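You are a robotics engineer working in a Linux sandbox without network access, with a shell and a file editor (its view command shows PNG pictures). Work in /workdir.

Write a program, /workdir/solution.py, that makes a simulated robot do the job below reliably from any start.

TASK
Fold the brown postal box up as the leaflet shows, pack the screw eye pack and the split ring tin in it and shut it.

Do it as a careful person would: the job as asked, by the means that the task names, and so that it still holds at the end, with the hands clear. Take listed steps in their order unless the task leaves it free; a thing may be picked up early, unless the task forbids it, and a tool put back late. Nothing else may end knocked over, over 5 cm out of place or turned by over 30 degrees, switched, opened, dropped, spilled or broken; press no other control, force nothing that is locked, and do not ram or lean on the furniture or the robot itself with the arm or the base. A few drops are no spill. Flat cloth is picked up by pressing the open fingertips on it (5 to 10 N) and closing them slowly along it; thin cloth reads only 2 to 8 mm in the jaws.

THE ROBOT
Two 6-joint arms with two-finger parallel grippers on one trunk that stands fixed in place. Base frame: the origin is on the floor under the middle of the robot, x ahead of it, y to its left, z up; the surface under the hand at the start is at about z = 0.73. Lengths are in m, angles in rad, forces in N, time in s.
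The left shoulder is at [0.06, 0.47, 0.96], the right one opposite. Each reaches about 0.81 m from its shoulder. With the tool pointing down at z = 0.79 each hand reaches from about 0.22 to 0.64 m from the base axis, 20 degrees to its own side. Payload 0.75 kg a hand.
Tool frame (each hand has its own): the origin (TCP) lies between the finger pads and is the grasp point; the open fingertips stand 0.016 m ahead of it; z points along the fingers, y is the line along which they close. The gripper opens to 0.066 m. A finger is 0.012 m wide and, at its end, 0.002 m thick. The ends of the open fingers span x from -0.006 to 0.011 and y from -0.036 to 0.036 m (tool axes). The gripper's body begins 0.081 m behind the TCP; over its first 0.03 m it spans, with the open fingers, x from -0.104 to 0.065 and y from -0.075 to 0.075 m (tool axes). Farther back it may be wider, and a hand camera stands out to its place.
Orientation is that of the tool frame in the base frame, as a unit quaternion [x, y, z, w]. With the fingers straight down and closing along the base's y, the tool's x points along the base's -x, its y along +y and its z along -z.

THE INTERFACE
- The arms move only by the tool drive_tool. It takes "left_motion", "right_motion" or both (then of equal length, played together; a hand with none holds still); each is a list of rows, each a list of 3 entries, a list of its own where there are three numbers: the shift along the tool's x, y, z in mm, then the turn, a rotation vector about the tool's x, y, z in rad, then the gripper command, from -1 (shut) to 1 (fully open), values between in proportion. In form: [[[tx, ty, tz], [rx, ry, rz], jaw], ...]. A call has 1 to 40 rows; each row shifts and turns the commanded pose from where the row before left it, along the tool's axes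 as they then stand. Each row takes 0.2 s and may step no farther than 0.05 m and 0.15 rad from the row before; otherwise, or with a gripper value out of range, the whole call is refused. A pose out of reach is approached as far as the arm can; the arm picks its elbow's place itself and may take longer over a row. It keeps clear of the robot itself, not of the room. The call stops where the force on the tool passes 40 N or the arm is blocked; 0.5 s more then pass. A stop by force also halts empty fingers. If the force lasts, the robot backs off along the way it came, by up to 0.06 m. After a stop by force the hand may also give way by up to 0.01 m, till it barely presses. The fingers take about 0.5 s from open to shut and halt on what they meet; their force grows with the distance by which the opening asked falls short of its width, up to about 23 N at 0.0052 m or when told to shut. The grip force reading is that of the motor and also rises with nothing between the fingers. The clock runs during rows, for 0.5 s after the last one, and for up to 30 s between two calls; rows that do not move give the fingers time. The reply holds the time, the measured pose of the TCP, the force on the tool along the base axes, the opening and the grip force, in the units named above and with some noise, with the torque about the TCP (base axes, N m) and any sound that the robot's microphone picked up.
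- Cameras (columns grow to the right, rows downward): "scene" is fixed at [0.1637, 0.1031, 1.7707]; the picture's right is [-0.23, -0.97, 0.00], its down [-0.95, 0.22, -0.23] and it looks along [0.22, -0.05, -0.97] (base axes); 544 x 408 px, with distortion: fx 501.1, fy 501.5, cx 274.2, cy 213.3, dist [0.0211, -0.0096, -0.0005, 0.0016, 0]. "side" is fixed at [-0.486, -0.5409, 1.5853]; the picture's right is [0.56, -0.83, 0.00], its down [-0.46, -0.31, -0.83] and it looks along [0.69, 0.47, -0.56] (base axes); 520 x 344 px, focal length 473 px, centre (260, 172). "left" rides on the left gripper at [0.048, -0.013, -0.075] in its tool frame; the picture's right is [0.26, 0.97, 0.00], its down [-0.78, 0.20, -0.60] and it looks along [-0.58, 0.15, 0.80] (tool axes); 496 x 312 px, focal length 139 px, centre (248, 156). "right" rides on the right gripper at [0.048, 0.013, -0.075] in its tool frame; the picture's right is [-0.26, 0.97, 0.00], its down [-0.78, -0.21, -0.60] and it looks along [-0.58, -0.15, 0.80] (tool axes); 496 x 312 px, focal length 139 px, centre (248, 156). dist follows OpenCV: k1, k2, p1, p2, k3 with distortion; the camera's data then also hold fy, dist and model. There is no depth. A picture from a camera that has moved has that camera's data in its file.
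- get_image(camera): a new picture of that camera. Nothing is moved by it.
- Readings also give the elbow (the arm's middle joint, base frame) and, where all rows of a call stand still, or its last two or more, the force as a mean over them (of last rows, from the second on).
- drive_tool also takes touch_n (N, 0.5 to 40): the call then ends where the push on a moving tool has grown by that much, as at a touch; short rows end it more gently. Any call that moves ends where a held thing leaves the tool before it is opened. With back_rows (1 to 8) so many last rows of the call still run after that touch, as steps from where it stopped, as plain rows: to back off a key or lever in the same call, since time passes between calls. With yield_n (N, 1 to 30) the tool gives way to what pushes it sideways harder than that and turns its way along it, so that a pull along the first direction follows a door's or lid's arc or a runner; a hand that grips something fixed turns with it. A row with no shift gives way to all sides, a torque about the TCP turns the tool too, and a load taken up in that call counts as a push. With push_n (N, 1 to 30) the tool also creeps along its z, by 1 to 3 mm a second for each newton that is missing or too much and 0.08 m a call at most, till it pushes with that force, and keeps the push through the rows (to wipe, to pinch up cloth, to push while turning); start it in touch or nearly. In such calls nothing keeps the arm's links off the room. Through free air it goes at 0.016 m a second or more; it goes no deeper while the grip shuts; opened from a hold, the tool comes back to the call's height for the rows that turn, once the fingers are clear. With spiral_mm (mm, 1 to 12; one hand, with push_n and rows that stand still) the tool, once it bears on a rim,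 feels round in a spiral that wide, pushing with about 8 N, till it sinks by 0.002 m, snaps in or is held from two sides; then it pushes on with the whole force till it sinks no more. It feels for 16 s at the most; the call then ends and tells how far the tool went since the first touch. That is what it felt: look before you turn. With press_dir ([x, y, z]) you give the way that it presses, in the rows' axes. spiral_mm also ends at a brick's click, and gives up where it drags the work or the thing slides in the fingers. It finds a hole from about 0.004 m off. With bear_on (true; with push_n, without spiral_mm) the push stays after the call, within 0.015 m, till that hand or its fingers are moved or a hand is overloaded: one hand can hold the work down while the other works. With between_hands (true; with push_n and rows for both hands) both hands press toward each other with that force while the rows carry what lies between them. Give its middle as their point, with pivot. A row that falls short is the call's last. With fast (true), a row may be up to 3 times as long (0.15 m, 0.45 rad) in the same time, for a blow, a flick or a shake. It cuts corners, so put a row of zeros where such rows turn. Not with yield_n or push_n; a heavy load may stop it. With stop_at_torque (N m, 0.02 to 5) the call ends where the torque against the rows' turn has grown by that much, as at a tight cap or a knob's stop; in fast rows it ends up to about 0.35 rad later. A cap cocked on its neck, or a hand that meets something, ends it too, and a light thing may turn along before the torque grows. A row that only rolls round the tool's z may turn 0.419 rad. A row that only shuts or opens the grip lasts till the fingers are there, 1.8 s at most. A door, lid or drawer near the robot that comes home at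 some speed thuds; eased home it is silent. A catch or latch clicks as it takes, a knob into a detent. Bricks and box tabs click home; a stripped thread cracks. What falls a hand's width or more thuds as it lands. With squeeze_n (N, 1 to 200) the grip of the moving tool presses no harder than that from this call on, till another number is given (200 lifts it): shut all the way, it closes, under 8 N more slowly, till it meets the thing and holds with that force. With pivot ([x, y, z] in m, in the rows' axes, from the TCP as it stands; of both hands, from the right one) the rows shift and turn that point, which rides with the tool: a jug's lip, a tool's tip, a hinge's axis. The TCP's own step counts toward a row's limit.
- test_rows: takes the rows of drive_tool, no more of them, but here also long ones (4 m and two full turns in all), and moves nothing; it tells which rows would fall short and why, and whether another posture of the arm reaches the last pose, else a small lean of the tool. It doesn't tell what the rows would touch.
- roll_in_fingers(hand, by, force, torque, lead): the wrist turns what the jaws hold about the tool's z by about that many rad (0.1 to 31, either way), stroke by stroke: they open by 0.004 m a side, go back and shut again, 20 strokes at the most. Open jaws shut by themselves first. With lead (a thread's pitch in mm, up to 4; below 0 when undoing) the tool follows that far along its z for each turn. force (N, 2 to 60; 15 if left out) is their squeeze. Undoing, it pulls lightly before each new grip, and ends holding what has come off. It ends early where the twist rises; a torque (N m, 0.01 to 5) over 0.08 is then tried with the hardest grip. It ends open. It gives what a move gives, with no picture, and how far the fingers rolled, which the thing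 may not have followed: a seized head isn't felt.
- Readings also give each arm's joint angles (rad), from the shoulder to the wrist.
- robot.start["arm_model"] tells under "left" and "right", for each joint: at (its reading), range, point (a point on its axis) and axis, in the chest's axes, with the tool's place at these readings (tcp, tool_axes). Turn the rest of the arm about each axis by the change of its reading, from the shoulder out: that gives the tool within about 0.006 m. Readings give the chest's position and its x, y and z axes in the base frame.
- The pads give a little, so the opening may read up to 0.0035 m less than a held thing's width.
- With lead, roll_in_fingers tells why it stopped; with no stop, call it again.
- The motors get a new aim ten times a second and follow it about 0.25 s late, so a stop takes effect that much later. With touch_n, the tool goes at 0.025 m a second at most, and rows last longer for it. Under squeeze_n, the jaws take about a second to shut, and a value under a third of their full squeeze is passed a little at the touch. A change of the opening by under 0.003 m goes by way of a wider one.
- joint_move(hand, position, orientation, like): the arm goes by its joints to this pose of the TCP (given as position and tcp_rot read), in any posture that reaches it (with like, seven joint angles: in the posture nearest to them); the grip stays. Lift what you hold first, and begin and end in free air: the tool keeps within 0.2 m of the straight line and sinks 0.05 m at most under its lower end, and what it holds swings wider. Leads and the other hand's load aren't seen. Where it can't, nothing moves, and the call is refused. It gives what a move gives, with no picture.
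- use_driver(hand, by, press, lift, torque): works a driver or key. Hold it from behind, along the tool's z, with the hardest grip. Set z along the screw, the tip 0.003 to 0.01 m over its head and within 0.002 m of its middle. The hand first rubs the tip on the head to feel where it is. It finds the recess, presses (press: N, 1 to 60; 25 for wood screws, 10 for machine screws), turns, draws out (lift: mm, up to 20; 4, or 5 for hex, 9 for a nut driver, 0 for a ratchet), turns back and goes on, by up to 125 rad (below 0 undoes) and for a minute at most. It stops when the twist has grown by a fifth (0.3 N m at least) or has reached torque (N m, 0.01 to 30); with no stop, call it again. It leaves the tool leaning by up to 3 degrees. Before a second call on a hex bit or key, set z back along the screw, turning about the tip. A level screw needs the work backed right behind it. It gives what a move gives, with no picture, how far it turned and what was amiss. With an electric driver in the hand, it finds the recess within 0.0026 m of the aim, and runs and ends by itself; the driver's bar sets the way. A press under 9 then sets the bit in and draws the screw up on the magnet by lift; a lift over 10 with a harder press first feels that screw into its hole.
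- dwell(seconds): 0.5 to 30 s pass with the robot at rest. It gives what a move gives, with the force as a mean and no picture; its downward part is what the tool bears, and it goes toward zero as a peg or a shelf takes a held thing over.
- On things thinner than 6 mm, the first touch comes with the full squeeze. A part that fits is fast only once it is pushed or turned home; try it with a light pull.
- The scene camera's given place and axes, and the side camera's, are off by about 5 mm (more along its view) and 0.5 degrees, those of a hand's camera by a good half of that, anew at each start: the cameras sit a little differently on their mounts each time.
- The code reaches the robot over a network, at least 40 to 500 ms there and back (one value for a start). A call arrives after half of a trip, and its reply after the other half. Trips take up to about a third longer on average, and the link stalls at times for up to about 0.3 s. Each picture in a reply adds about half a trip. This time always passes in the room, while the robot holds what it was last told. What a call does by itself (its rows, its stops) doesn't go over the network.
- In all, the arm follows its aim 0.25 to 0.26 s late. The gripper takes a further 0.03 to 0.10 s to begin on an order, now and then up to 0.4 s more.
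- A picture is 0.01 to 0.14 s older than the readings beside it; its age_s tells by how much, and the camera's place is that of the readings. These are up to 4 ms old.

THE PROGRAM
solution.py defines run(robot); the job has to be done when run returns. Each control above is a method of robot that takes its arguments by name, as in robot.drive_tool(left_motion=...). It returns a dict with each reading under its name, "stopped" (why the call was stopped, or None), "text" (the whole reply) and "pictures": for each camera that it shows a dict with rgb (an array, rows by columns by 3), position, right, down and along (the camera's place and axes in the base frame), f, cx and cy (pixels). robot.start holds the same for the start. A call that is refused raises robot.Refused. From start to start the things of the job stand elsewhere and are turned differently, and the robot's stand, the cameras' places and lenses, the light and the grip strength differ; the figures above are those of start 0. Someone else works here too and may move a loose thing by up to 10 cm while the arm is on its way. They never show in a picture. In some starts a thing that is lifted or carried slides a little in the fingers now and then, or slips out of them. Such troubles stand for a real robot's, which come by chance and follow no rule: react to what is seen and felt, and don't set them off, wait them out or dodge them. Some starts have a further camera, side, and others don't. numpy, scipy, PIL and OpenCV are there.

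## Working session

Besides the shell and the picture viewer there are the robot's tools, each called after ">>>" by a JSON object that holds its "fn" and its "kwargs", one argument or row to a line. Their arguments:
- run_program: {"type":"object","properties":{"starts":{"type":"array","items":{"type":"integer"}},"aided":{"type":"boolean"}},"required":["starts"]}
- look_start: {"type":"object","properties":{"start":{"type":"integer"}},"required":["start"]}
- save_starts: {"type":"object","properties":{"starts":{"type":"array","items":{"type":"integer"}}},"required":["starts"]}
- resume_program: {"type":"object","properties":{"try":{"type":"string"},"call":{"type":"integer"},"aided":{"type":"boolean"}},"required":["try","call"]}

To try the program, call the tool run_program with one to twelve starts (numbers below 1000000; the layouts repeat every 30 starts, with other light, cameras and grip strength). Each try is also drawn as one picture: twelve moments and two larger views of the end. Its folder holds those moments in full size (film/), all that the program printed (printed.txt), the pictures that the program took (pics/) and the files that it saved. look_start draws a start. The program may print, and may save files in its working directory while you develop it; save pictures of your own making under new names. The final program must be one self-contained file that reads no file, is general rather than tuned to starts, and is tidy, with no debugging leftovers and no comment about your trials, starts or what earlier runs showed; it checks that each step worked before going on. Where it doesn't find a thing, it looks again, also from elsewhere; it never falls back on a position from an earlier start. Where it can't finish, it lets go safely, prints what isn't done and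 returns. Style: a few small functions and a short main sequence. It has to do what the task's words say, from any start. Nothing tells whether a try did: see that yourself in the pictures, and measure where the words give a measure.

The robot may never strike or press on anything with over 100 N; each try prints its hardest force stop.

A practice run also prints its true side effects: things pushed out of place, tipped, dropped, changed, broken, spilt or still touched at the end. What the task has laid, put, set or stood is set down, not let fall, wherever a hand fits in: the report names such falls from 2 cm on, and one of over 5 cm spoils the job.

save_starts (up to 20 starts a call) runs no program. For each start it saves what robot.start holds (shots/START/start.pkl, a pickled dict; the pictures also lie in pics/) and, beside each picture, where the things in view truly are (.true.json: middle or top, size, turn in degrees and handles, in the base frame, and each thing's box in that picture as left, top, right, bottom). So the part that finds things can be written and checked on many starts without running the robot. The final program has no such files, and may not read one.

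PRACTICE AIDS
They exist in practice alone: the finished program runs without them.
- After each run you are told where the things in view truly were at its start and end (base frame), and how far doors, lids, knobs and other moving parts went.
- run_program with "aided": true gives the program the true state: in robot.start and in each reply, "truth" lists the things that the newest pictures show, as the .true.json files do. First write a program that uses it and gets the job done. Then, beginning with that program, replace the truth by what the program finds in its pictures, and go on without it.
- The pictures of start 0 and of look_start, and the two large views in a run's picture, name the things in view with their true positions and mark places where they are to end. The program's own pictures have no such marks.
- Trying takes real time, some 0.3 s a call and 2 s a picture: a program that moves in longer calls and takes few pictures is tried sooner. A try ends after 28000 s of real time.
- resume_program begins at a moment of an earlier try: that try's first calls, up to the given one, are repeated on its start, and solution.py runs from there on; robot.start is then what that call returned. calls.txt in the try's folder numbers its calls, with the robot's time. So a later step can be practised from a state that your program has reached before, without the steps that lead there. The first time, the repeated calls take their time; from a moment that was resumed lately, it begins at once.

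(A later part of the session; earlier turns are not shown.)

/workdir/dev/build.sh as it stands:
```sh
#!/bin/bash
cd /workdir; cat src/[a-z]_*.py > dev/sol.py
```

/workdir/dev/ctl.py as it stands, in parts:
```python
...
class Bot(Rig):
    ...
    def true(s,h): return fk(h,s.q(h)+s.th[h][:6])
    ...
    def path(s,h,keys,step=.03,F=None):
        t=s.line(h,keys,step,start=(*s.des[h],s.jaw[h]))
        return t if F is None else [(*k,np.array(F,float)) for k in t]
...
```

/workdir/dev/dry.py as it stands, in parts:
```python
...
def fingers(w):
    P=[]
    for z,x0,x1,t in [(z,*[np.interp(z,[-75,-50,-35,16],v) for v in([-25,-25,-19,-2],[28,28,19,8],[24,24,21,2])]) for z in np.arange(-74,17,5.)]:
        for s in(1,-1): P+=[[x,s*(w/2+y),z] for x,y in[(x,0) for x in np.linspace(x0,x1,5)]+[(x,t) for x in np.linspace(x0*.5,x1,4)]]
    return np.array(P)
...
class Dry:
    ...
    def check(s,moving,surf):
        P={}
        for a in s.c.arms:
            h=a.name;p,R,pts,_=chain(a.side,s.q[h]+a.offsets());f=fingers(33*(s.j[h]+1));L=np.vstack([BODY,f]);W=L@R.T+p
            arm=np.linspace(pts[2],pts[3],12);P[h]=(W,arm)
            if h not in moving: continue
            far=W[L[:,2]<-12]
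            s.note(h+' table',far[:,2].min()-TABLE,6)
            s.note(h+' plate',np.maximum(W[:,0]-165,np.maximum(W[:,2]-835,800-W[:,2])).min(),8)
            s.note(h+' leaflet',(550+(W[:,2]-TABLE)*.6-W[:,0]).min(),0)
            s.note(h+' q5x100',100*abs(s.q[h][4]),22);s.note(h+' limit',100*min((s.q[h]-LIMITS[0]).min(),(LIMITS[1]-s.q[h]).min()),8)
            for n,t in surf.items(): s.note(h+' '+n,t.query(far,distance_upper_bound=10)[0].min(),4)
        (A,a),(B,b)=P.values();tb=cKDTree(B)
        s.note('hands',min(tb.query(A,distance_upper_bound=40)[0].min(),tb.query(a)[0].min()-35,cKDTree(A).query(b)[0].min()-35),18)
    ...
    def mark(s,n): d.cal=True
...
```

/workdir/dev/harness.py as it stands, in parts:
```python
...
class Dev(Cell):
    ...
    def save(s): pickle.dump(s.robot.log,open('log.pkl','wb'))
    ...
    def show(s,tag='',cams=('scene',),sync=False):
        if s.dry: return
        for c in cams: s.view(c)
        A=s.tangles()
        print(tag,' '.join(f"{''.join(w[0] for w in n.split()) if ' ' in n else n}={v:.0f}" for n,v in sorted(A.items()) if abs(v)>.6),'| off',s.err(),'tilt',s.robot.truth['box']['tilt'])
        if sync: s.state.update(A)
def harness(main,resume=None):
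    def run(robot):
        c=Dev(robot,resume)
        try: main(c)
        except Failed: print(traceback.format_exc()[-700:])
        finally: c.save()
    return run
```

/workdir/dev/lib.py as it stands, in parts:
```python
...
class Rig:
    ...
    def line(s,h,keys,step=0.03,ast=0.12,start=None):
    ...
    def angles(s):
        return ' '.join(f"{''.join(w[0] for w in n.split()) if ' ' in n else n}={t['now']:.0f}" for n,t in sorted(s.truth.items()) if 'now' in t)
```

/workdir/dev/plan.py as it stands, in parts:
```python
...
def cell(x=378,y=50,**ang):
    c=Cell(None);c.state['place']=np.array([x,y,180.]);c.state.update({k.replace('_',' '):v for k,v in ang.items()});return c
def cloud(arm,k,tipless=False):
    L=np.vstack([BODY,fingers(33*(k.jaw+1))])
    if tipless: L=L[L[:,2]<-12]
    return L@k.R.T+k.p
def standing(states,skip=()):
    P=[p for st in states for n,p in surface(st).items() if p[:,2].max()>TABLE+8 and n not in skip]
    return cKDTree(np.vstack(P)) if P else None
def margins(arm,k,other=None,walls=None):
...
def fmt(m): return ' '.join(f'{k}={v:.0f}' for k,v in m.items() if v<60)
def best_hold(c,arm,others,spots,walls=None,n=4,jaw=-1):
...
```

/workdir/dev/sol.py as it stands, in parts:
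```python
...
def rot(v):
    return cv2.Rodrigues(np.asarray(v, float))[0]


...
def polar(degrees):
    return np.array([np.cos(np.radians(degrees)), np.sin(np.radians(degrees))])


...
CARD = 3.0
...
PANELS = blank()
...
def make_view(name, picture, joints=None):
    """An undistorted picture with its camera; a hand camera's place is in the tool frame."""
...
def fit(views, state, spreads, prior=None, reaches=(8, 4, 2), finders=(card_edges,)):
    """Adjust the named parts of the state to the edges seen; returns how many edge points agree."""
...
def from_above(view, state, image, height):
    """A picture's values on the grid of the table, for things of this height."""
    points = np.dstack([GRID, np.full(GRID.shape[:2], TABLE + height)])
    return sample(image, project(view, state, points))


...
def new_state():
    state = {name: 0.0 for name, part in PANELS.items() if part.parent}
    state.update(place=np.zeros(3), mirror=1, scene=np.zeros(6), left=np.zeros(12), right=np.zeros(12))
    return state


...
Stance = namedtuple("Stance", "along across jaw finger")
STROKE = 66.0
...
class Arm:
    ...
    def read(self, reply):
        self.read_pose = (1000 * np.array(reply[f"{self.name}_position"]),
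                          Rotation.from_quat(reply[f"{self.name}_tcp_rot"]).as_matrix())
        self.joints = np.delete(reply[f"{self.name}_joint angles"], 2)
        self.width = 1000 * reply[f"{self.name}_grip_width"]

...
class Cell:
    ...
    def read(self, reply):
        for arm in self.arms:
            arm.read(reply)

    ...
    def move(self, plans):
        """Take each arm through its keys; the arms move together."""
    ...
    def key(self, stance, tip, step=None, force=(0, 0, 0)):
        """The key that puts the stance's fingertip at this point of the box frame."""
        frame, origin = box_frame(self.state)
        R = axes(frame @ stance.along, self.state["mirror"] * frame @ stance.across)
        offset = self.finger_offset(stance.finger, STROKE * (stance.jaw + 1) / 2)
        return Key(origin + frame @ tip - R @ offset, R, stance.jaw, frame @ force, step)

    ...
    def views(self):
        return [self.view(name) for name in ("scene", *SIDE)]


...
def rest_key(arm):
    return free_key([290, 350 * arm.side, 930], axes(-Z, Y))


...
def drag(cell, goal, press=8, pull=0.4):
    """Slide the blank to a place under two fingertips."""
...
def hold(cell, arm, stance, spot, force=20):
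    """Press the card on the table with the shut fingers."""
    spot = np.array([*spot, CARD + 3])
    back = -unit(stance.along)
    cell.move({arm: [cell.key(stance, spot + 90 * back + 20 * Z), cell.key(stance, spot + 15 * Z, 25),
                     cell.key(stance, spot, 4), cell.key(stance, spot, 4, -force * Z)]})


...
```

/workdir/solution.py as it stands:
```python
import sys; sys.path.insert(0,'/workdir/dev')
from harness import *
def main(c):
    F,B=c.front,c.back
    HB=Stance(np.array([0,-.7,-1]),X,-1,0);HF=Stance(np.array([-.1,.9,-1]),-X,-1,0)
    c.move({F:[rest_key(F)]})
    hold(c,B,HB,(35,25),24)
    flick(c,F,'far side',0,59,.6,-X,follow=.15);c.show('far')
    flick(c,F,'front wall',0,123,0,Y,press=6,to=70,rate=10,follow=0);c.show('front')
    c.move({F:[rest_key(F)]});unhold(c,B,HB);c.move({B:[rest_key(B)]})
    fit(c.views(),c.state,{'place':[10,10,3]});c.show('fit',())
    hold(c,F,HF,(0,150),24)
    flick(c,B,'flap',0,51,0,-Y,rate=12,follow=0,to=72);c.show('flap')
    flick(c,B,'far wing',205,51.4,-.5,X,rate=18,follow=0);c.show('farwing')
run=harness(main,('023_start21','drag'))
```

```bash
cd /workdir; sed -i 's/hold(c,F,HF,(0,150),24)/hold(c,F,HF,(0,140),24)/' solution.py;  python3 dev/dry.py 21
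```

```text
dry ok 75 s
  main:8/flick:698 left leaflet -3
  main:8/flick:701 left leaflet -1
  main:13/flick:706 hands 13
  main:13/flick:709 hands 13
```

>>> {"fn": "resume_program", "kwargs": {
  "try": "023_start21",
  "call": 40,
  "aided": true
}}

```text
start 21: the program ran to its end; ended at 137 s after 33 calls; force stops 0; side effects: post box lid is still touched; picture: runs/024_start21/film.png
truly, at the start (base frame, m): brown postal box middle [0.38, 0.053, 0.731], turned -175.0 degrees; screw eye pack middle [0.415, 0.415, 0.738], turned 89.0 degrees; brown postal box inside top [0.38, 0.051, 0.733], turned -175.0 degrees; split ring tin middle [0.426, -0.306, 0.738], turned 172.0 degrees; brown postal box inner wall middle [0.366, 0.214, 0.731], turned to -0.0 degrees (shut 90.0, open 0.0); brown postal box wall top middle [0.369, 0.181, 0.731], turned to -0.0 degrees (shut 90.0, open 0.0); brown postal box front wall middle [0.372, 0.149, 0.731], turned to -0.0 degrees (shut 90.0, open 0.0); brown postal box lid middle [0.396, -0.134, 0.731], turned to -0.0 degrees (shut 90.0, open 0.0); brown postal box back wall middle [0.388, -0.043, 0.731], turned to -0.0 degrees (shut 90.0, open 0.0); brown postal box right lid wing middle [0.283, -0.147, 0.731], turned to 0.0 degrees (shut 90.0, open 0.0); brown postal box right back ear middle [0.262, -0.051, 0.731], turned to 0.0 degrees (shut 90.0, open 0.0); brown postal box right front ear middle [0.246, 0.134, 0.731], turned to -0.0 degrees (shut 90.0, open 0.0); brown postal box left front ear middle [0.497, 0.156, 0.731], turned to -0.0 degrees (shut 90.0, open 0.0); brown postal box lid flap middle [0.404, -0.22, 0.731], turned to -0.0 degrees (shut 90.0, open 0.0); brown postal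 box right side middle [0.254, 0.042, 0.731], turned to -0.0 degrees (shut 90.0, open 0.0); brown postal box left lid wing middle [0.51, -0.127, 0.731], turned to 0.0 degrees (shut 90.0, open 0.0)
truly, at the end (base frame, m): brown postal box middle [0.378, 0.053, 0.732], turned -178.0 degrees; screw eye pack middle [0.415, 0.415, 0.738], turned 89.0 degrees; brown postal box inside top [0.378, 0.052, 0.733], turned -178.0 degrees; split ring tin middle [0.426, -0.306, 0.738], turned 172.0 degrees; brown postal box back wall middle [0.381, -0.043, 0.731], turned to -0.1 degrees (shut 90.0, open 0.0); brown postal box lid middle [0.383, -0.134, 0.731], turned to 0.1 degrees (shut 90.0, open 0.0); brown postal box left lid wing middle [0.497, -0.134, 0.736], turned to 12.0 degrees (shut 90.0, open 0.0); brown postal box right lid wing middle [0.27, -0.141, 0.732], turned to 0.3 degrees (shut 90.0, open 0.0); brown postal box right back ear middle [0.255, -0.043, 0.732], turned to 0.1 degrees (shut 90.0, open 0.0); brown postal box left back ear middle [0.505, -0.036, 0.739], turned to 0.1 degrees (shut 90.0, open 0.0); brown postal box lid flap middle [0.386, -0.22, 0.732], turned to 0.1 degrees (shut 90.0, open 0.0); brown postal box right side middle [0.252, 0.049, 0.732], turned to 0.1 degrees (shut 90.0, open 0.0); brown postal box left side middle [0.503, 0.057, 0.739], turned to 15.6 degrees (shut 90.0, open 0.0); brown postal box front wall middle [0.375, 0.149, 0.738], turned to 13.5 degrees (shut 90.0, open 0.0); brown postal box right front ear middle [0.249, 0.142, 0.732], turned to 0.0 degrees (shut 90.0, open 0.0); brown postal box left front ear middle [0.5, 0.15, 0.739], turned to 0.0 degrees (shut 90.0, open 0.0)
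truly, parts that move: brown postal box inner wall turns from 90 (shut) to 0 (open) degrees: -0 at the start, -0.4 to 0.2 on the way, -0.4 at the end; brown postal box wall top turns from 90 (shut) to 0 (open) degrees: -0 at the start, -0.8 to -0 on the way, -0.8 at the end; brown postal box front wall turns from 90 (shut) to 0 (open) degrees: -0 at the start, -0.1 to 13.5 on the way, 13.5 at the end; brown postal box lid turns from 90 (shut) to 0 (open) degrees: -0 at the start, -0.2 to 0.1 on the way, 0.1 at the end; brown postal box back wall turns from 90 (shut) to 0 (open) degrees: -0 at the start, -0.1 to 0.2 on the way, -0.1 at the end; brown postal box right lid wing turns from 90 (shut) to 0 (open) degrees: 0 at the start, 0 to 0.3 on the way, 0.3 at the end; brown postal box right back ear turns from 90 (shut) to 0 (open) degrees: 0 at the start, 0 to 0.1 on the way, 0.1 at the end; brown postal box right front ear turns from 90 (shut) to 0 (open) degrees: -0 at the start, -0 to -0 on the way, 0 at the end
  down [-4.7  0.1  0.6] push [-0.2 -2.4  0.4] end [ 6.5 -3.6 42.7]
 top fs=16 | off [-1.3 -7.   2.3] tilt 0
far fs=16 | off [-1.3 -7.   2.3] tilt 0
  down [ 0.1 -4.7 -0.7] push [ 1.5 -1.9 -2.8] end [  5.  -40.6 112.8]
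 top fs=16 fw=14 wt=-1 | off [-1.3 -8.   2.3] tilt 0
front fs=16 fw=14 wt=-1 | off [-1.3 -8.   2.3] tilt 0
fit fs=16 fw=14 wt=-1 | off [-5.2 -4.   1.1] tilt 0
  down [ 0.6  6.4 -1.8] push [ 1.6 -0.3 -3.7] end [ 7.8 15.5 43. ]
 top fs=16 fw=14 wt=-1 | off [-5.1 -3.   1.1] tilt 0
flap fs=16 fw=14 wt=-1 | off [-5.1 -3.   1.1] tilt 0
  down [-5.   0.9 -1.2] push [ 0.3  2.5 -2.5] end [ 7.1  3.1 40.1]
 top fs=16 fw=12 fw=14 wt=-1 | off [-5.  -1.  -0.9] tilt 0
farwing fs=16 fw=12 fw=14 wt=-1 | off [-5.  -1.  -0.9] tilt 0
```

```bash
cd /workdir; python3 - <<'EOF'
import json,glob,numpy as np
names=set()
for s in range(30):
    T={}
    for f in glob.glob(f'shots/{s}/pics/*.true.json'):
        tr=json.load(open(f));tr=tr if isinstance(tr,list) else tr['things']
        for t in tr: T[t['name']]=t
    names|=set(T)
    L=[t for n,t in T.items() if 'leaf' in n or 'sheet' in n or 'instr' in n]
    b=T['brown postal box'];p=T.get('screw eye pack');t=T.get('split ring tin')
    f=lambda t:None if t is None else (round(t['centre'][0]*1000),round(t['centre'][1]*1000),round(t['yaw']))
    print(s,f(b),f(p),f(t)[:2] if t else None,[f(l) for l in L],end=' | ' if s%2==0 else '\n')
print([n for n in names if 'postal' not in n])
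EOF
cat tmp/lf.py | head -20
```

```text
0 (361, 2, 156) (524, 358, -108) (426, -312) [] | 1 (377, 70, 143) (389, 380, 12) (360, -341) []
2 (422, 3, -169) (512, 301, 114) (315, -342) [] | 3 (346, -12, 147) (490, 289, -160) (265, -452) []
4 (376, 18, 156) (290, 317, 154) (355, -351) [] | 5 (357, 70, 168) (509, 510, 95) (528, -200) []
6 (445, 43, -177) (574, 325, 117) (596, -470) [] | 7 (466, 82, 153) (556, 329, -127) (505, -369) []
8 (371, -5, -168) (432, 257, -32) (485, -409) [(716, -83, -91)] | 9 (456, 118, 165) (575, 368, 87) (418, -327) []
10 (409, 73, 163) (305, 428, 178) (472, -349) [] | 11 (427, 125, 162) (395, 385, -117) (399, -333) []
12 (355, 42, 156) (463, 329, -134) (540, -373) [] | 13 (408, 139, 149) (413, 425, 171) (419, -308) []
14 (314, -60, -30) (464, 271, -25) (422, -434) [] | 15 (296, 157, -158) (447, 468, 174) (457, -283) []
16 (477, 19, 176) (443, 464, 44) (621, -257) [] | 17 (456, -148, -176) (603, 249, -59) (592, -484) []
18 (344, 38, 141) (530, 330, -1) (502, -263) [] | 19 (368, -52, -159) (452, 212, -67) (489, -520) []
20 (361, 4, -160) (416, 246, 157) (346, -395) [] | 21 (380, 53, -175) (415, 415, 89) (426, -306) []
22 (383, -65, -165) (539, 360, 12) (407, -507) [] | 23 (408, -35, 178) (581, 319, 157) (571, -411) []
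24 (362, 104, -147) (473, 420, 161) (381, -340) [] | 25 (398, 70, 170) (562, 374, 75) (381, -452) []
26 (352, 9, 170) (525, 376, -55) (424, -403) [] | 27 (371, -42, 163) (517, 419, 68) (284, -363) []
28 (433, -140, 23) (499, 270, 83) (386, -368) [] | 29 (350, 151, -167) (274, 394, -147) (427, -341) []
['split ring tin', 'screw eye pack']
import pickle, json, numpy as np, cv2
from PIL import Image
im=Image.open('shots/15/pics/000_scene.png').convert('RGB').crop((100,0,380,170)).resize((1400,850),Image.LANCZOS); im.save('tmp/lf1.png')
im=Image.open('shots/29/pics/000_scene.png').convert('RGB').crop((140,0,380,140)).resize((1440,840),Image.LANCZOS); im.save('tmp/lf2.png')
for s in [0,8,14]:
    T={}
    for c in ['scene','side','left','right']:
        for t in json.load(open(f'shots/{s}/pics/000_{c}.true.json'))['things']: T[t['name']]=t
    b=T['brown postal box']; a=np.radians(b['yaw']); R=np.array([[np.cos(a),-np.sin(a),0],[np.sin(a),np.cos(a),0],[0,0,1]])
    print(s,b)
    for n,t in T.items():
        if 'pivot' in t:
            f=lambda p:np.round(R.T@(np.array(p)-b['centre'])*1000,0)
            print(n[17:].ljust(18),'c',f(t['centre']),'piv',f(t['pivot']),'ax',np.round(R.T@t['axis'],2),[f(h) for h in t.get('handles',[])])
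        else: print(t)
```

```bash
cd /workdir; cat > tmp/t_leaf.py <<'EOF'
import sys,pickle; sys.path.insert(0,'/workdir/dev')
from sol import *
from PIL import Image,ImageDraw
M=Image.new('RGB',(5*300,6*150))
for s in range(30):
    st=pickle.load(open(f'shots/{s}/start.pkl','rb'));S=new_state();v=make_view('scene',st['pictures']['scene'])
    im=from_above(v,S,v.rgb,0)[::-1].transpose(1,0,2)[::-1]   # up = +x, right = -y
    im=Image.fromarray(np.clip(im*1.2,0,255).astype(np.uint8));d=ImageDraw.Draw(im)
    for x,c in((550,'red'),(590,'yellow')): r=(896-x)/4;d.line([(137,r),(237,r)],fill=c)
    im=im.crop((37,35,337,185));ImageDraw.Draw(im).text((2,2),str(s),fill='white');M.paste(im,((s%5)*300,(s//5)*150))
M.save('tmp/m.png')
EOF
python3 tmp/t_leaf.py
```

```text
(no output)
```

View /workdir/tmp/m.png

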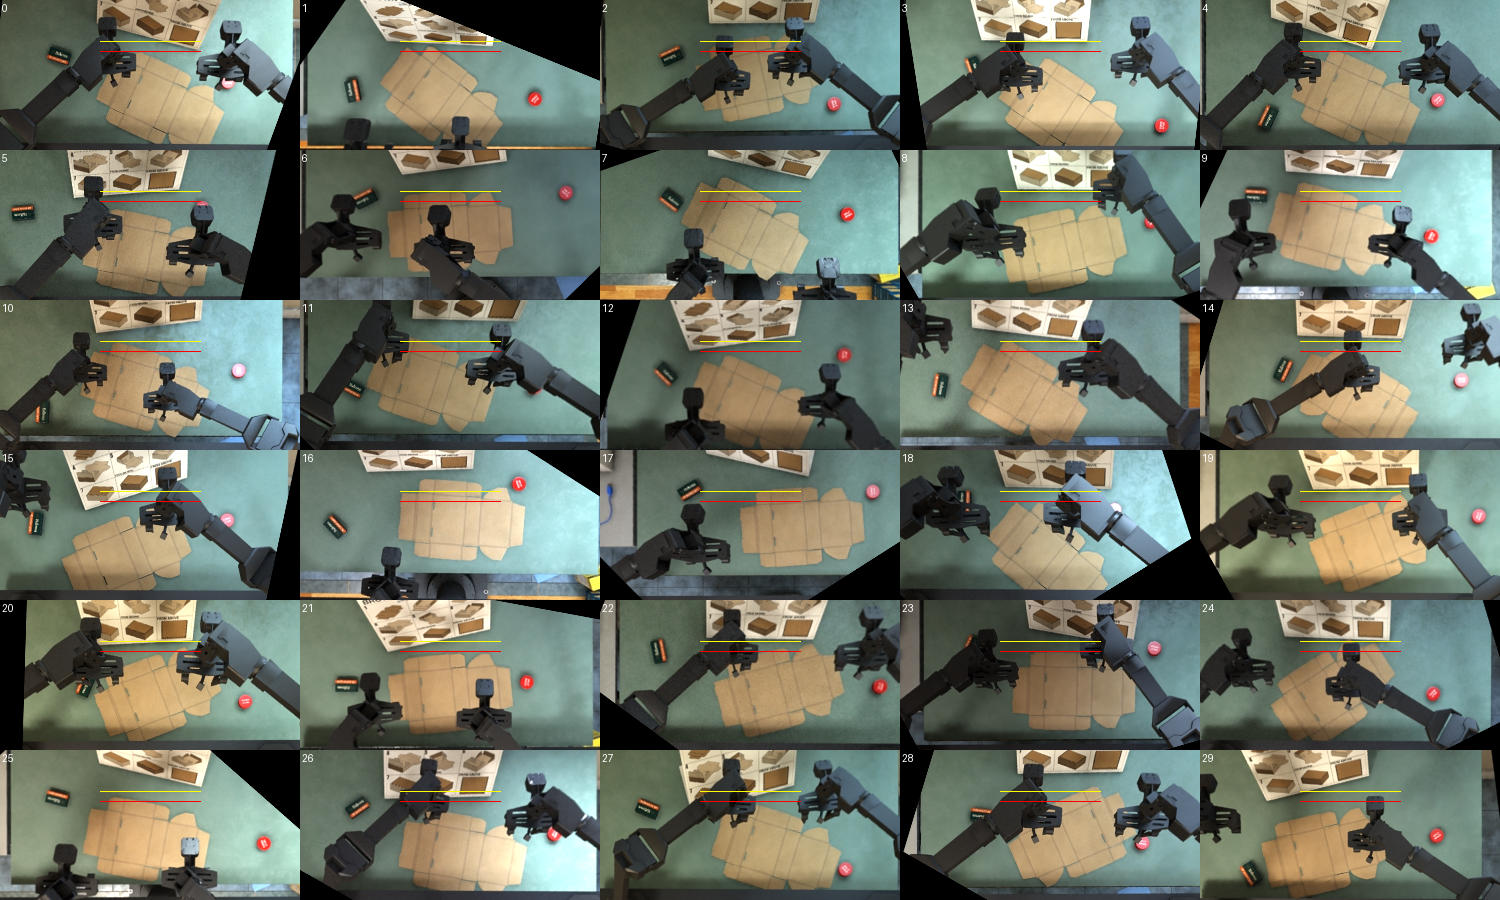

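```bash
cd /workdir
cat > src/f_fold.py <<'EOF'
# ------------------------------------------------------------------------------------ folding

# A flat flap: where along its crease it is taken, how far out its edge lies, the crease's length,
# the tool's lean along the crease and the direction of the tool's y.
Flap = namedtuple("Flap", "name shift length crease lean across")
STIFFNESS = 1.5  # N mm of bending moment for each mm of crease
SPRING_BACK = 50  # degrees
TILT = 8


def stance(lean_x, lean_y, across, jaw=-1, finger=0):
    return Stance(np.array([lean_x, lean_y, -1.0]), across, jaw, finger)


def hold(cell, arm, stance, spot, force=22):
    """Press the card on the table with the shut fingers."""
    spot = np.array([*spot, CARD + 3])
    cell.move({arm: [cell.key(stance, spot + 110 * Z), cell.key(stance, spot + 15 * Z, 25),
                     cell.key(stance, spot, 4), cell.key(stance, spot, 4, -force * Z)]})


def lift_off(cell, arm, height=110):
    """Take the force off and raise the hand straight up."""
    free = arm.aim._replace(force=np.zeros(3))
    cell.move({arm: [free, free._replace(p=free.p + 12 * Z, step=6), free._replace(p=free.p + height * Z, step=30)]})


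def outward(flap, degrees):
    """The direction in which a flap points from its crease when folded by this much."""
    return polar(degrees) @ [PANELS[flap.name].out, Z]


def crease_point(flap):
    part = PANELS[flap.name]
    return part.hinge + flap.shift * abs(np.cross(part.out, Z))


def astride(flap, tilt=TILT):
    """Open fingers across a flap, the outer one lower."""
    out = PANELS[flap.name].out
    turn = rot(np.radians(-tilt) * np.cross(out, Z))
    return Stance(turn @ (flap.lean * abs(np.cross(out, Z)) - Z), turn @ flap.across, 1, np.sign(out @ flap.across))


def land(cell, arm, stance, tip):
    cell.move({arm: [cell.key(stance, tip + 80 * Z), cell.key(stance, tip + 9 * Z, 25), cell.key(stance, tip, 2)]})


def flick(cell, arm, flap):
    """Raise a flat flap by a fingertip's friction on its edge, which leaves it a little bent."""
    stance, out = astride(flap), outward(flap, 0)
    press = 3.5 * STIFFNESS * flap.crease / flap.length

    def edge(angle):
        return crease_point(flap) + (flap.length + 1.5) * outward(flap, angle) + 2.5 * Z

    land(cell, arm, stance, edge(0) + 5 * out)
    cell.move({arm: [cell.key(stance, edge(0), 2, -4 * Z - share * press * out) for share in (0, 0.3, 0.6, 0.9, 1, 1)]})
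    cell.move({arm: [cell.key(stance, edge(a), 50, -press * outward(flap, a)) for a in range(12, 73, 12)]
               + [cell.key(stance, edge(66), 20), cell.key(stance, edge(66) + 40 * Z, 20)]})


def bend_to(cell, arm, key_at, angle_of, angles):
    """Push a flap through these angles, and keep it at the last one till the crease has yielded."""
    cell.move({arm: [key_at(angle) for angle in angles]})
    asked = peak = angles[-1]
    for _ in range(3):
        print(f'  {angle_of(cell.tip(arm)):.0f}', end='')
        asked += np.clip(peak - angle_of(cell.tip(arm)), -4, 8)
        cell.move({arm: [key_at(asked)] * 10})
    print(f'  {angle_of(cell.tip(arm)):.0f}', end='')
    cell.show(' peak')


def fold_over(cell, arm, flap, peak, depth=13):
    """Fold a slightly raised flap beyond upright, so that it springs back to about upright."""
    stance, start = astride(flap), cell.state[flap.name]
    radius = flap.length - depth

    def tip_at(angle):
        face = max(angle, 90 - TILT)
        tip = crease_point(flap) + flap.length * outward(flap, angle) - depth * outward(flap, face)
        return np.maximum(tip - 2.5 * outward(flap, face + 90), [-np.inf, -np.inf, 5])

    def key_at(angle):
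        bending = STIFFNESS * flap.crease / radius * np.clip((angle - start) / SPRING_BACK, 0, 1)
        grip = 6 * np.clip((70 - angle) / 40, 0, 1)
        return cell.key(stance, tip_at(angle), 50, bending * outward(flap, angle + 90) - grip * outward(flap, angle))

    def angle_of(_):
        tip = cell.tip(arm, stance.finger) - crease_point(flap)
        return np.degrees(np.arctan2(tip[2], tip @ outward(flap, 0)) + 2.5 / radius)

    land(cell, arm, stance, tip_at(start) + 7 * outward(flap, 0))
    bend_to(cell, arm, key_at, angle_of, [start] * 2 + list(np.linspace(start, peak, 16)))
    cell.move({arm: [cell.key(stance, tip_at(a), 50) for a in np.linspace(peak, 65, 6)]
               + [cell.key(stance, tip_at(65) + 50 * Z, 25)]})


def fold_ear(cell, arm, side, end, across, peak=142):
    """Swing an ear of a standing side round its upright crease."""
    crease, radius, gap = np.array([96.5 * side, 63 * end, 24]), 44, 8

    def pointing(angle):
        return polar(angle) @ [end * Y, -side * X]

    def key_at(angle, rise=0, force=2):
        push = pointing(angle + 90)
        lean = 0.3 * np.clip(angle / 90, 0, 1) * push - 0.25 * end * Y * np.clip(1 - angle / 90, 0, 1)
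        return cell.key(stance(*lean[:2], across), crease + radius * pointing(angle) - gap * push + rise * Z, 30,
                        force * np.clip(angle / SPRING_BACK, 0, 1) * push)

    def angle_of(tip):
        return np.degrees(np.arctan2((tip - crease) @ pointing(90), (tip - crease) @ pointing(0)) + gap / radius)

    cell.move({arm: [key_at(-25, 65)._replace(step=None), key_at(-25)]})
    bend_to(cell, arm, key_at, angle_of, np.linspace(-25, peak, 18))
    cell.move({arm: [key_at(a, force=0) for a in np.linspace(peak, 60, 6)] + [key_at(60, 65, 0)]})


EOF
cat > solution.py <<'EOF'
import sys; sys.path.insert(0,'/workdir/dev')
from harness import *
def place(c): fit(c.views(),c.state,{'place':[10,10,3]},reaches=(12,6,3,2));c.show('fit',())
def main(c):
    F,B=c.front,c.back
    HB=stance(0,-.7,X);HF=stance(0,.5,-X)
    def side(name,spot):
        f=Flap(name,0,59,126,.6,-X)
        hold(c,B,HB,spot);flick(c,F,f);c.state[name]=12;c.show('flick',sync=True)
        fold_over(c,F,f,138);c.state[name]=85;c.show('fold',sync=True)
    side('far side',(35,25));lift_off(c,B)
    drag(c,np.array([405,40,180.]));place(c)
    side('near side',(-35,25));lift_off(c,B);c.move({B:[rest_key(B)]});place(c);c.mark('sides')
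    hold(c,F,HF,(0,-30),15)
    for s in (1,-1): fold_ear(c,B,s,1,X);c.state[('near' if s>0 else 'far')+' back ear']=90;c.show('ear',sync=True)
    lift_off(c,F);c.move({F:[rest_key(F)]});place(c);c.mark('backears')
run=harness(main,('023_start21','drag'))
EOF
python3 dev/dry.py 21
```

```text
dry ok 145 s
  flick:721/land:710 left leaflet -3; left q5x100 19
  side:9/flick:722 left leaflet -1; left q5x100 19
  fold_over:758/land:710 left leaflet -2; left q5x100 19
  side:9/flick:723 left q5x100 21
  fold_over:759/bend_to:729 left q5x100 20
  fold_ear:781/bend_to:729 right near back ear 1; hands 1; right limit 7; right far back ear 1
  fold_ear:781/bend_to:734 hands 1
  main:15/fold_ear:782 hands 1
  main:15/fold_ear:780 right limit 7
```

```bash
cd /workdir; cat > tmp/p1.py <<'EOF'
import sys; sys.path.insert(0,'/workdir/dev')
from plan import *
def earkeys(c,side,end,across,l1,l2):
    crease=np.array([96.5*side,63*end,24]);pointing=lambda a:polar(a)@[end*Y,-side*X];ks=[]
    for a in (-25,20,60,100,150):
        push=pointing(a+90);lean=l1*np.clip(a/90,0,1)*push-l2*end*Y
        ks.append(c.key(stance(*lean[:2],across),crease+44*pointing(a)-8*push))
    return ks
for y in (40,):
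  c=cell(400,y,near_side=85,far_side=85);F,B=c.front,c.back
  for end,(arm,oth) in ((1,(B,F)),(-1,(F,B))):
    W=standing([c.state if end>0 else {**c.state,'near back ear':90,'far back ear':90}])
    for across in (X,-X,Y,-Y):
      for l1,l2 in ((0,.3),(.2,.2)):
        ks=earkeys(c,1,end,across,l1,l2)+earkeys(c,-1,end,across,l1,l2);M=[margins(arm,k) for k in ks]
        if None in M: print(end,across,l1,l2,'unreachable');continue
        print(end,across,l1,l2,fmt({k:min(m[k] for m in M) for k in M[0]}),end='')
        best_hold(c,oth,[cloud(arm,k) for k in ks],[(0,-30*end),(0,-45*end)],W,n=1)
EOF
time python3 tmp/p1.py
```

```text
1 [1. 0. 0.] 0 0.3 q5=41 lim=10 reach=18 table=59 plate=43    (0, -45) [ 0.3  0.8 -1. ] 60 lim=40 table=28 hands=34 walls=44
1 [1. 0. 0.] 0.2 0.2 q5=44 lim=6 reach=12 table=57 plate=43    (0, -45) [-0.   0.8 -1. ] 30 q5=46 lim=49 table=27 hands=30 walls=56
1 [-1. -0. -0.] 0 0.3 q5=40 lim=12 reach=22 table=58 plate=43    (0, -45) [-0.    0.55 -1.  ] 30 q5=43 lim=51 table=35 hands=41
1 [-1. -0. -0.] 0.2 0.2 q5=43 lim=9 reach=16 table=56 plate=43    (0, -45) [-0.    0.55 -1.  ] 30 q5=43 lim=51 table=35 hands=31
1 [0. 1. 0.] 0 0.3 q5=40 lim=12 reach=22 table=59 plate=19    (0, -45) [-0.   0.8 -1. ] 90 q5=45 lim=36 table=30 hands=31 walls=49
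1 [0. 1. 0.] 0.2 0.2 q5=43 lim=9 reach=16 table=57 plate=24    (0, -45) [ 0.3  0.8 -1. ] 60 lim=40 table=28 hands=31 walls=44
1 [-0. -1. -0.] 0 0.3 q5=41 lim=10 reach=18 table=59    (0, -45) [-0.   0.8 -1. ] 270 q5=46 lim=49 table=30 hands=31 walls=49
1 [-0. -1. -0.] 0.2 0.2 q5=44 lim=6 reach=12 table=57    (0, -45) [ 0.3  0.8 -1. ] 60 lim=40 table=28 hands=29 walls=44
-1 [1. 0. 0.] 0 0.3 q5=30 lim=34 table=58 plate=43    (0, 45) [-0.   -0.55 -1.  ] 150 q5=49 lim=38 table=35 hands=41 walls=35
-1 [1. 0. 0.] 0.2 0.2 q5=32 lim=31 table=56 plate=43    (0, 45) [-0.   -0.55 -1.  ] 150 q5=49 lim=38 table=35 hands=31 walls=35
-1 [-1. -0. -0.] 0 0.3 q5=31 lim=33 table=59 plate=43    (0, 45) [ 0.3 -0.8 -1. ] 120 lim=28 table=28 hands=34 walls=31
-1 [-1. -0. -0.] 0.2 0.2 q5=33 lim=30 reach=59 table=57 plate=43    (0, 45) [-0.  -0.8 -1. ] 150 q5=43 lim=39 table=27 hands=30 walls=41
-1 [0. 1. 0.] 0 0.3 q5=30 lim=25 table=59 plate=19    (0, 45) [-0.   -0.55 -1.  ] 150 q5=49 lim=38 table=35 hands=30 walls=35
-1 [0. 1. 0.] 0.2 0.2 q5=32 lim=22 table=57 plate=24    (0, 45) [ 0.3 -0.8 -1. ] 120 lim=28 table=28 hands=31 walls=31
-1 [-0. -1. -0.] 0 0.3 q5=31 lim=32 table=59    (0, 45) [-0.  -0.8 -1. ] 270 q5=44 lim=38 table=30 hands=31 walls=52
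-1 [-0. -1. -0.] 0.2 0.2 q5=33 lim=30 reach=58 table=57    (0, 45) [ 0.3 -0.8 -1. ] 120 lim=28 table=28 hands=29 walls=31
real	0m36.650s
user	0m36.744s
sys	0m0.073s
```

```bash
cd /workdir; python3 - <<'EOF'
p='src/f_fold.py';s=open(p).read()
a=s.index('def fold_ear')
s=s[:a]+'''def fold_ear(cell, arm, side, end, peak=155):
    """Swing an ear of a standing side round its upright crease."""
    crease, radius, gap = np.array([96.5 * side, 63 * end, 38]), 44, 11
    upright = stance(0, -0.3 * end, -end * X)

    def pointing(angle):
        return polar(angle) @ [end * Y, -side * X]

    def key_at(angle, rise=0, force=2):
        push = pointing(angle + 90)
        return cell.key(upright, crease + radius * pointing(angle) - gap * push + rise * Z, 30,
                        force * np.clip(angle / SPRING_BACK, 0, 1) * push)

    def angle_of(tip):
        return np.degrees(np.arctan2((tip - crease) @ pointing(180), (tip - crease) @ pointing(90)) + gap / radius) + 90

    cell.move({arm: [key_at(-25, 55)._replace(step=None), key_at(-25)]})
    bend_to(cell, arm, key_at, angle_of, np.linspace(-25, peak, 18))
    cell.move({arm: [key_at(a, force=0) for a in np.linspace(peak, 60, 6)] + [key_at(60, 55, 0)]})


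'''
open(p,'w').write(s)
EOF
cat > solution.py <<'EOF'
import sys; sys.path.insert(0,'/workdir/dev')
from harness import *
def place(c): fit(c.views(),c.state,{'place':[10,10,3]},reaches=(12,6,3,2));c.show('fit',())
def main(c):
    F,B=c.front,c.back
    HB=stance(0,-.6,np.r_[polar(150),0]);HF=stance(0,.6,np.r_[polar(30),0])
    def side(name,spot,lean):
        f=Flap(name,0,59,126,lean,-X)
        hold(c,B,HB,spot);flick(c,F,f);c.state[name]=12;c.show('flick',sync=True)
        fold_over(c,F,f,138);c.state[name]=85;c.show('fold',sync=True)
    side('far side',(35,25),.6);lift_off(c,B)
    drag(c,np.array([400,40,180.]));place(c)
    side('near side',(-35,25),.3);lift_off(c,B);c.move({B:[rest_key(B)]});place(c);c.mark('sides')
    hold(c,F,HF,(0,-45),15)
    for s in (1,-1): fold_ear(c,B,s,1);c.state[('near' if s>0 else 'far')+' back ear']=90;c.show('ear',sync=True)
    lift_off(c,F);c.move({F:[rest_key(F)]});place(c);c.mark('backears')
run=harness(main,('023_start21','drag'))
EOF
python3 dev/dry.py 21
```

```text
dry ok 156 s
  flick:721/land:710 left leaflet -3
  side:9/flick:722 left leaflet -1
  fold_over:758/land:710 left leaflet -2
```

>>> {"fn": "resume_program", "kwargs": {
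  "try": "023_start21",
  "call": 40,
  "aided": true
}}

```text
start 21: the program ran to its end; ended at 210 s after 61 calls; force stops 0; side effects: none; picture: runs/025_start21/film.png
truly, at the start (base frame, m): brown postal box middle [0.38, 0.053, 0.731], turned -175.0 degrees; screw eye pack middle [0.415, 0.415, 0.738], turned 89.0 degrees; brown postal box inside top [0.38, 0.051, 0.733], turned -175.0 degrees; split ring tin middle [0.426, -0.306, 0.738], turned 172.0 degrees; brown postal box inner wall middle [0.366, 0.214, 0.731], turned to -0.0 degrees (shut 90.0, open 0.0); brown postal box wall top middle [0.369, 0.181, 0.731], turned to -0.0 degrees (shut 90.0, open 0.0); brown postal box front wall middle [0.372, 0.149, 0.731], turned to -0.0 degrees (shut 90.0, open 0.0); brown postal box lid middle [0.396, -0.134, 0.731], turned to -0.0 degrees (shut 90.0, open 0.0); brown postal box back wall middle [0.388, -0.043, 0.731], turned to -0.0 degrees (shut 90.0, open 0.0); brown postal box right lid wing middle [0.283, -0.147, 0.731], turned to 0.0 degrees (shut 90.0, open 0.0); brown postal box right back ear middle [0.262, -0.051, 0.731], turned to 0.0 degrees (shut 90.0, open 0.0); brown postal box right front ear middle [0.246, 0.134, 0.731], turned to -0.0 degrees (shut 90.0, open 0.0); brown postal box left front ear middle [0.497, 0.156, 0.731], turned to -0.0 degrees (shut 90.0, open 0.0); brown postal box lid flap middle [0.404, -0.22, 0.731], turned to -0.0 degrees (shut 90.0, open 0.0); brown postal box right side middle [0.254, 0.042, 0.731], turned to -0.0 degrees (shut 90.0, open 0.0); brown postal box left lid wing middle [0.51, -0.127, 0.731], turned to 0.0 degrees (shut 90.0, open 0.0)
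truly, at the end (base frame, m): brown postal box middle [0.374, 0.047, 0.731], turned 169.0 degrees; screw eye pack middle [0.415, 0.415, 0.738], turned 89.0 degrees; brown postal box inside top [0.374, 0.046, 0.733], turned 169.0 degrees; split ring tin middle [0.426, -0.306, 0.738], turned 172.0 degrees; brown postal box left back ear middle [0.456, -0.062, 0.761], turned to 0.3 degrees (shut 90.0, open 0.0); brown postal box left side middle [0.474, 0.029, 0.761], turned to 81.2 degrees (shut 90.0, open 0.0); brown postal box left lid wing middle [0.451, -0.161, 0.732], turned to 0.2 degrees (shut 90.0, open 0.0); brown postal box back wall middle [0.357, -0.047, 0.732], turned to 0.0 degrees (shut 90.0, open 0.0); brown postal box lid middle [0.34, -0.137, 0.731], turned to -0.0 degrees (shut 90.0, open 0.0); brown postal box left front ear middle [0.491, 0.12, 0.761], turned to -1.2 degrees (shut 90.0, open 0.0); brown postal box front wall middle [0.392, 0.142, 0.732], turned to 0.3 degrees (shut 90.0, open 0.0); postal box leaflet middle [0.689, 0.065, 0.863], turned -78.0 degrees; brown postal box lid flap middle [0.324, -0.222, 0.732], turned to 0.2 degrees (shut 90.0, open 0.0); brown postal box wall top middle [0.398, 0.174, 0.732], turned to 0.0 degrees (shut 90.0, open 0.0); brown postal box right back ear middle [0.233, -0.021, 0.732], turned to 0.1 degrees (shut 90.0, open 0.0); brown postal box right lid wing middle [0.228, -0.119, 0.732], turned to 0.2 degrees (shut 90.0, open 0.0)
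truly, parts that move: brown postal box inner wall turns from 90 (shut) to 0 (open) degrees: -0 at the start, -0 to 0.2 on the way, 0.2 at the end; brown postal box wall top turns from 90 (shut) to 0 (open) degrees: -0 at the start, -0.1 to 0.1 on the way, 0 at the end; brown postal box front wall turns from 90 (shut) to 0 (open) degrees: -0 at the start, -0.1 to 0.9 on the way, 0.3 at the end; brown postal box lid turns from 90 (shut) to 0 (open) degrees: -0 at the start, -0.2 to 0.1 on the way, -0 at the end; brown postal box back wall turns from 90 (shut) to 0 (open) degrees: -0 at the start, -0.5 to 0.2 on the way, 0 at the end; brown postal box right lid wing turns from 90 (shut) to 0 (open) degrees: 0 at the start, 0 to 0.2 on the way, 0.2 at the end; brown postal box right back ear turns from 90 (shut) to 0 (open) degrees: 0 at the start, 0 to 0.1 on the way, 0.1 at the end; brown postal box right front ear turns from 90 (shut) to 0 (open) degrees: -0 at the start, -0 to 1.3 on the way, 1.1 at the end
flick fs=11 | off [-0.3 -7.   1.3] tilt 0
  137  139  140  140 peak fbe=-8 ffe=-8 fs=138 | off [-0.3 -7.   2.3] tilt 0
fold fs=81 | off [-0.3 -7.   2.3] tilt 0
fit fs=81 | off [-5.1 -4.3  0.1] tilt 0
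  ! 62 None ["left hand out of reach, approached as far as the arm can: row 17 (row 17: the arm would meet the robot's body; short by 0.005 m and 0.0 rad)"]
flick fs=81 | off [-5.1 -4.3  0.1] tilt 0
  130  135  138  138 peak fs=81 | off [-5.1 -4.3  0.1] tilt 0
fold fs=81 | off [-5.1 -4.3  0.1] tilt 0
fit fs=81 | off [-6.  -4.7  0.1] tilt 0
MARK sides 78 t 155
  165  163  160  156 peak fs=81 | off [-6.  -4.7  0.1] tilt 0
ear fs=81 | off [-6.  -4.7  0.1] tilt 0
  160  162  157  153 peak ffe=-1 fs=112 fw=1 nfe=1 | off [ 2.9 -6.  -3.9] tilt 0
ear ffe=-1 fs=81 nfe=1 | off [ 20.9  -5.6 -12.9] tilt 0
fit ffe=-1 fs=81 nfe=1 | off [-3.7 -5.6  0.3] tilt 0
MARK backears 101 t 210
```

```bash
cd /workdir
python3 - <<'EOF'
p='src/f_fold.py';s=open(p).read()
a=s.index('def fold_ear')
s=s[:a]+'''def fold_ear(cell, arm, side, end, peak=143):
    """Swing an ear of a standing side inward: the outer finger starts it, the inner one ends it."""
    crease, radius = np.array([96.5 * side, 63 * end, 18]), 45

    def pointing(angle):
        return polar(angle) @ [end * Y, -side * X]

    def key_at(angle, finger=1, rise=0, force=1.8):
        push, inset = pointing(angle + 90), radius * polar(angle)[1]
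        width = np.clip(inset + 7 + (peak - angle) / 3, 20, STROKE) if finger > 0 else 50
        tip = crease + radius * pointing(angle) - (2.5 + 4 * abs(push[1])) * push + rise * Z
        return cell.key(stance(0, -0.45 * end, -end * X, 2 * width / STROKE - 1, finger * side * end), tip, 30,
                        force * np.clip(angle / 90, 0, 1) * push)

    def angle_of(_):
        tip = cell.tip(arm, side * end) - crease
        return 90 + np.degrees(np.arctan2(tip @ pointing(180), tip @ pointing(90)) + 5.5 / radius)

    cell.move({arm: [key_at(-35, -1, 65)._replace(step=None)] + [key_at(a, -1) for a in range(-35, 116, 10)]
               + [key_at(a, -1, force=0) for a in (90, 65, 40)] + [key_at(40, -1, 60, 0)]})
    cell.show(' first')
    bend_to(cell, arm, key_at, angle_of, np.linspace(10, peak, 14), [key_at(10, rise=60)])
    cell.move({arm: [key_at(a, force=0) for a in np.linspace(peak, 65, 6)] + [key_at(65, 1, 65, 0)]})


'''
s=s.replace('def bend_to(cell, arm, key_at, angle_of, angles):','def bend_to(cell, arm, key_at, angle_of, angles, approach=()):').replace('cell.move({arm: [key_at(angle) for angle in angles]})','cell.move({arm: [*approach, *map(key_at, angles)]})')
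open(p,'w').write(s)
p='dev/dry.py';s=open(p).read()
s=s.replace("800-W[:,2])).min(),8)","800-W[:,2])).min(),24)")
open(p,'w').write(s)
EOF
cat > solution.py <<'EOF'
import sys; sys.path.insert(0,'/workdir/dev')
from harness import *
def place(c): fit(c.views(),c.state,{'place':[10,10,3]},reaches=(12,6,3,2));c.show('fit',())
def main(c):
    F,B=c.front,c.back
    HB=stance(0,-.6,np.r_[polar(150),0]);HF=stance(0,.6,np.r_[polar(30),0])
    def side(name,spot,lean):
        f=Flap(name,0,59,126,lean,-X)
        hold(c,B,HB,spot);flick(c,F,f);c.state[name]=12;c.show('flick',sync=True)
        fold_over(c,F,f,138);c.state[name]=85;c.show('fold',sync=True)
    side('far side',(35,25),.6);lift_off(c,B)
    drag(c,np.array([418,0,174.]));place(c)
    side('near side',(-35,25),.4);lift_off(c,B);c.move({B:[rest_key(B)]});place(c);c.mark('sides')
    hold(c,F,HF,(0,-45),15)
    for s in (1,-1): fold_ear(c,B,s,1);c.state[('near' if s>0 else 'far')+' back ear']=90;c.show('ear',sync=True)
    lift_off(c,F);c.move({F:[rest_key(F)]});place(c);c.mark('backears')
run=harness(main,('023_start21','drag'))
EOF
python3 dev/dry.py 21
```

```text
dry ok 167 s
  flick:721/land:710 left leaflet -3
  side:9/flick:722 left leaflet -1
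  fold_over:758/land:710 left leaflet -2
  main:15/fold_ear:782 right near back ear 1; right far back ear 1
  fold_ear:785/bend_to:729 right near side 1; right near back ear 1; right far side 1; right far back ear 1
  fold_ear:785/bend_to:734 right near side 1; right near back ear 1; right far side 1; right far back ear 1
  main:15/fold_ear:786 right near side 1; right near back ear 1; right far side 1; right far back ear 1
```

>>> {"fn": "resume_program", "kwargs": {
  "try": "023_start21",
  "call": 40,
  "aided": true
}}

```text
start 21: the program ran to its end; ended at 222 s after 63 calls; force stops 0; side effects: none; picture: runs/026_start21/film.png
truly, at the start (base frame, m): brown postal box middle [0.38, 0.053, 0.731], turned -175.0 degrees; screw eye pack middle [0.415, 0.415, 0.738], turned 89.0 degrees; brown postal box inside top [0.38, 0.051, 0.733], turned -175.0 degrees; split ring tin middle [0.426, -0.306, 0.738], turned 172.0 degrees; brown postal box inner wall middle [0.366, 0.214, 0.731], turned to -0.0 degrees (shut 90.0, open 0.0); brown postal box wall top middle [0.369, 0.181, 0.731], turned to -0.0 degrees (shut 90.0, open 0.0); brown postal box front wall middle [0.372, 0.149, 0.731], turned to -0.0 degrees (shut 90.0, open 0.0); brown postal box lid middle [0.396, -0.134, 0.731], turned to -0.0 degrees (shut 90.0, open 0.0); brown postal box back wall middle [0.388, -0.043, 0.731], turned to -0.0 degrees (shut 90.0, open 0.0); brown postal box right lid wing middle [0.283, -0.147, 0.731], turned to 0.0 degrees (shut 90.0, open 0.0); brown postal box right back ear middle [0.262, -0.051, 0.731], turned to 0.0 degrees (shut 90.0, open 0.0); brown postal box right front ear middle [0.246, 0.134, 0.731], turned to -0.0 degrees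 (shut 90.0, open 0.0); brown postal box left front ear middle [0.497, 0.156, 0.731], turned to -0.0 degrees (shut 90.0, open 0.0); brown postal box lid flap middle [0.404, -0.22, 0.731], turned to -0.0 degrees (shut 90.0, open 0.0); brown postal box right side middle [0.254, 0.042, 0.731], turned to -0.0 degrees (shut 90.0, open 0.0); brown postal box left lid wing middle [0.51, -0.127, 0.731], turned to 0.0 degrees (shut 90.0, open 0.0)
truly, at the end (base frame, m): brown postal box middle [0.425, 0.006, 0.731], turned 177.0 degrees; screw eye pack middle [0.415, 0.415, 0.738], turned 89.0 degrees; brown postal box inside top [0.425, 0.004, 0.733], turned 177.0 degrees; split ring tin middle [0.426, -0.321, 0.738], turned 167.0 degrees; brown postal box left back ear middle [0.493, -0.066, 0.765], turned to 81.6 degrees (shut 90.0, open 0.0); brown postal box left side middle [0.526, 0.0, 0.761], turned to 80.6 degrees (shut 90.0, open 0.0); brown postal box back wall middle [0.419, -0.09, 0.732], turned to 0.0 degrees (shut 90.0, open 0.0); brown postal box left lid wing middle [0.527, -0.191, 0.732], turned to 0.2 degrees (shut 90.0, open 0.0); brown postal box lid middle [0.414, -0.181, 0.732], turned to -0.0 degrees (shut 90.0, open 0.0); brown postal box left front ear middle [0.531, 0.093, 0.761], turned to -0.6 degrees (shut 90.0, open 0.0); brown postal box lid flap middle [0.409, -0.267, 0.732], turned to 0.2 degrees (shut 90.0, open 0.0); postal box leaflet middle [0.689, 0.065, 0.863], turned -78.0 degrees; brown postal box front wall middle [0.43, 0.102, 0.732], turned to 0.4 degrees (shut 90.0, open 0.0); brown postal box right back ear middle [0.294, -0.079, 0.737], turned to 0.1 degrees (shut 90.0, open 0.0); brown postal box right lid wing middle [0.3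, -0.178, 0.732], turned to 0.1 degrees (shut 90.0, open 0.0); brown postal box right side middle [0.299, 0.013, 0.737], turned to 11.3 degrees (shut 90.0, open 0.0)
truly, parts that move: brown postal box inner wall turns from 90 (shut) to 0 (open) degrees: -0 at the start, -0 to 0.2 on the way, 0.1 at the end; brown postal box wall top turns from 90 (shut) to 0 (open) degrees: -0 at the start, -0.1 to 0.6 on the way, 0.4 at the end; brown postal box front wall turns from 90 (shut) to 0 (open) degrees: -0 at the start, -0.1 to 0.4 on the way, 0.4 at the end; brown postal box lid turns from 90 (shut) to 0 (open) degrees: -0 at the start, -0.2 to 0.1 on the way, -0 at the end; brown postal box back wall turns from 90 (shut) to 0 (open) degrees: -0 at the start, -0.1 to 0.2 on the way, 0 at the end; brown postal box right lid wing turns from 90 (shut) to 0 (open) degrees: 0 at the start, 0 to 0.2 on the way, 0.1 at the end; brown postal box right back ear turns from 90 (shut) to 0 (open) degrees: 0 at the start, 0 to 0.1 on the way, 0.1 at the end; brown postal box right front ear turns from 90 (shut) to 0 (open) degrees: -0 at the start, -0 to 0.1 on the way, 0.1 at the end
flick fs=11 | off [-0.3 -7.   1.3] tilt 0
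  137  138  140  139 peak fbe=-7 ffe=-8 fs=138 | off [-0.3 -7.   2.3] tilt 0
fold fs=81 | off [-0.3 -7.   2.3] tilt 0
fit fs=81 | off [-4.9 -4.7  0.4] tilt 0
flick fs=80 ns=2 | off [-6.8 -5.8 -0.6] tilt 0
  147  150  145  143 peak fs=80 ns=11 | off [-10.   -3.    0.4] tilt 0
fold fs=80 ns=11 | off [-10.   -3.    0.4] tilt 0
fit fs=80 ns=11 | off [-5.8 -4.7  1. ] tilt 0
MARK sides 78 t 157
 first fs=80 ns=11 | off [-5.8 -4.7  1. ] tilt 0
  151  149  147  140 peak fs=80 ns=11 | off [-6.8 -4.8  1. ] tilt 0
ear fs=80 ns=11 | off [-6.8 -4.8  1. ] tilt 0
 first fbe=52 fs=80 ns=11 | off [-6.8 -4.8  1. ] tilt 0
  143  151  147  143 peak fbe=138 fs=78 ns=11 | off [-6.8 -4.8  1. ] tilt 0
ear fbe=82 fs=81 ns=11 | off [-6.8 -4.8  1. ] tilt 0
fit fbe=82 fs=81 ns=11 | off [-5.8 -6.1  1. ] tilt 0
MARK backears 103 t 221
```

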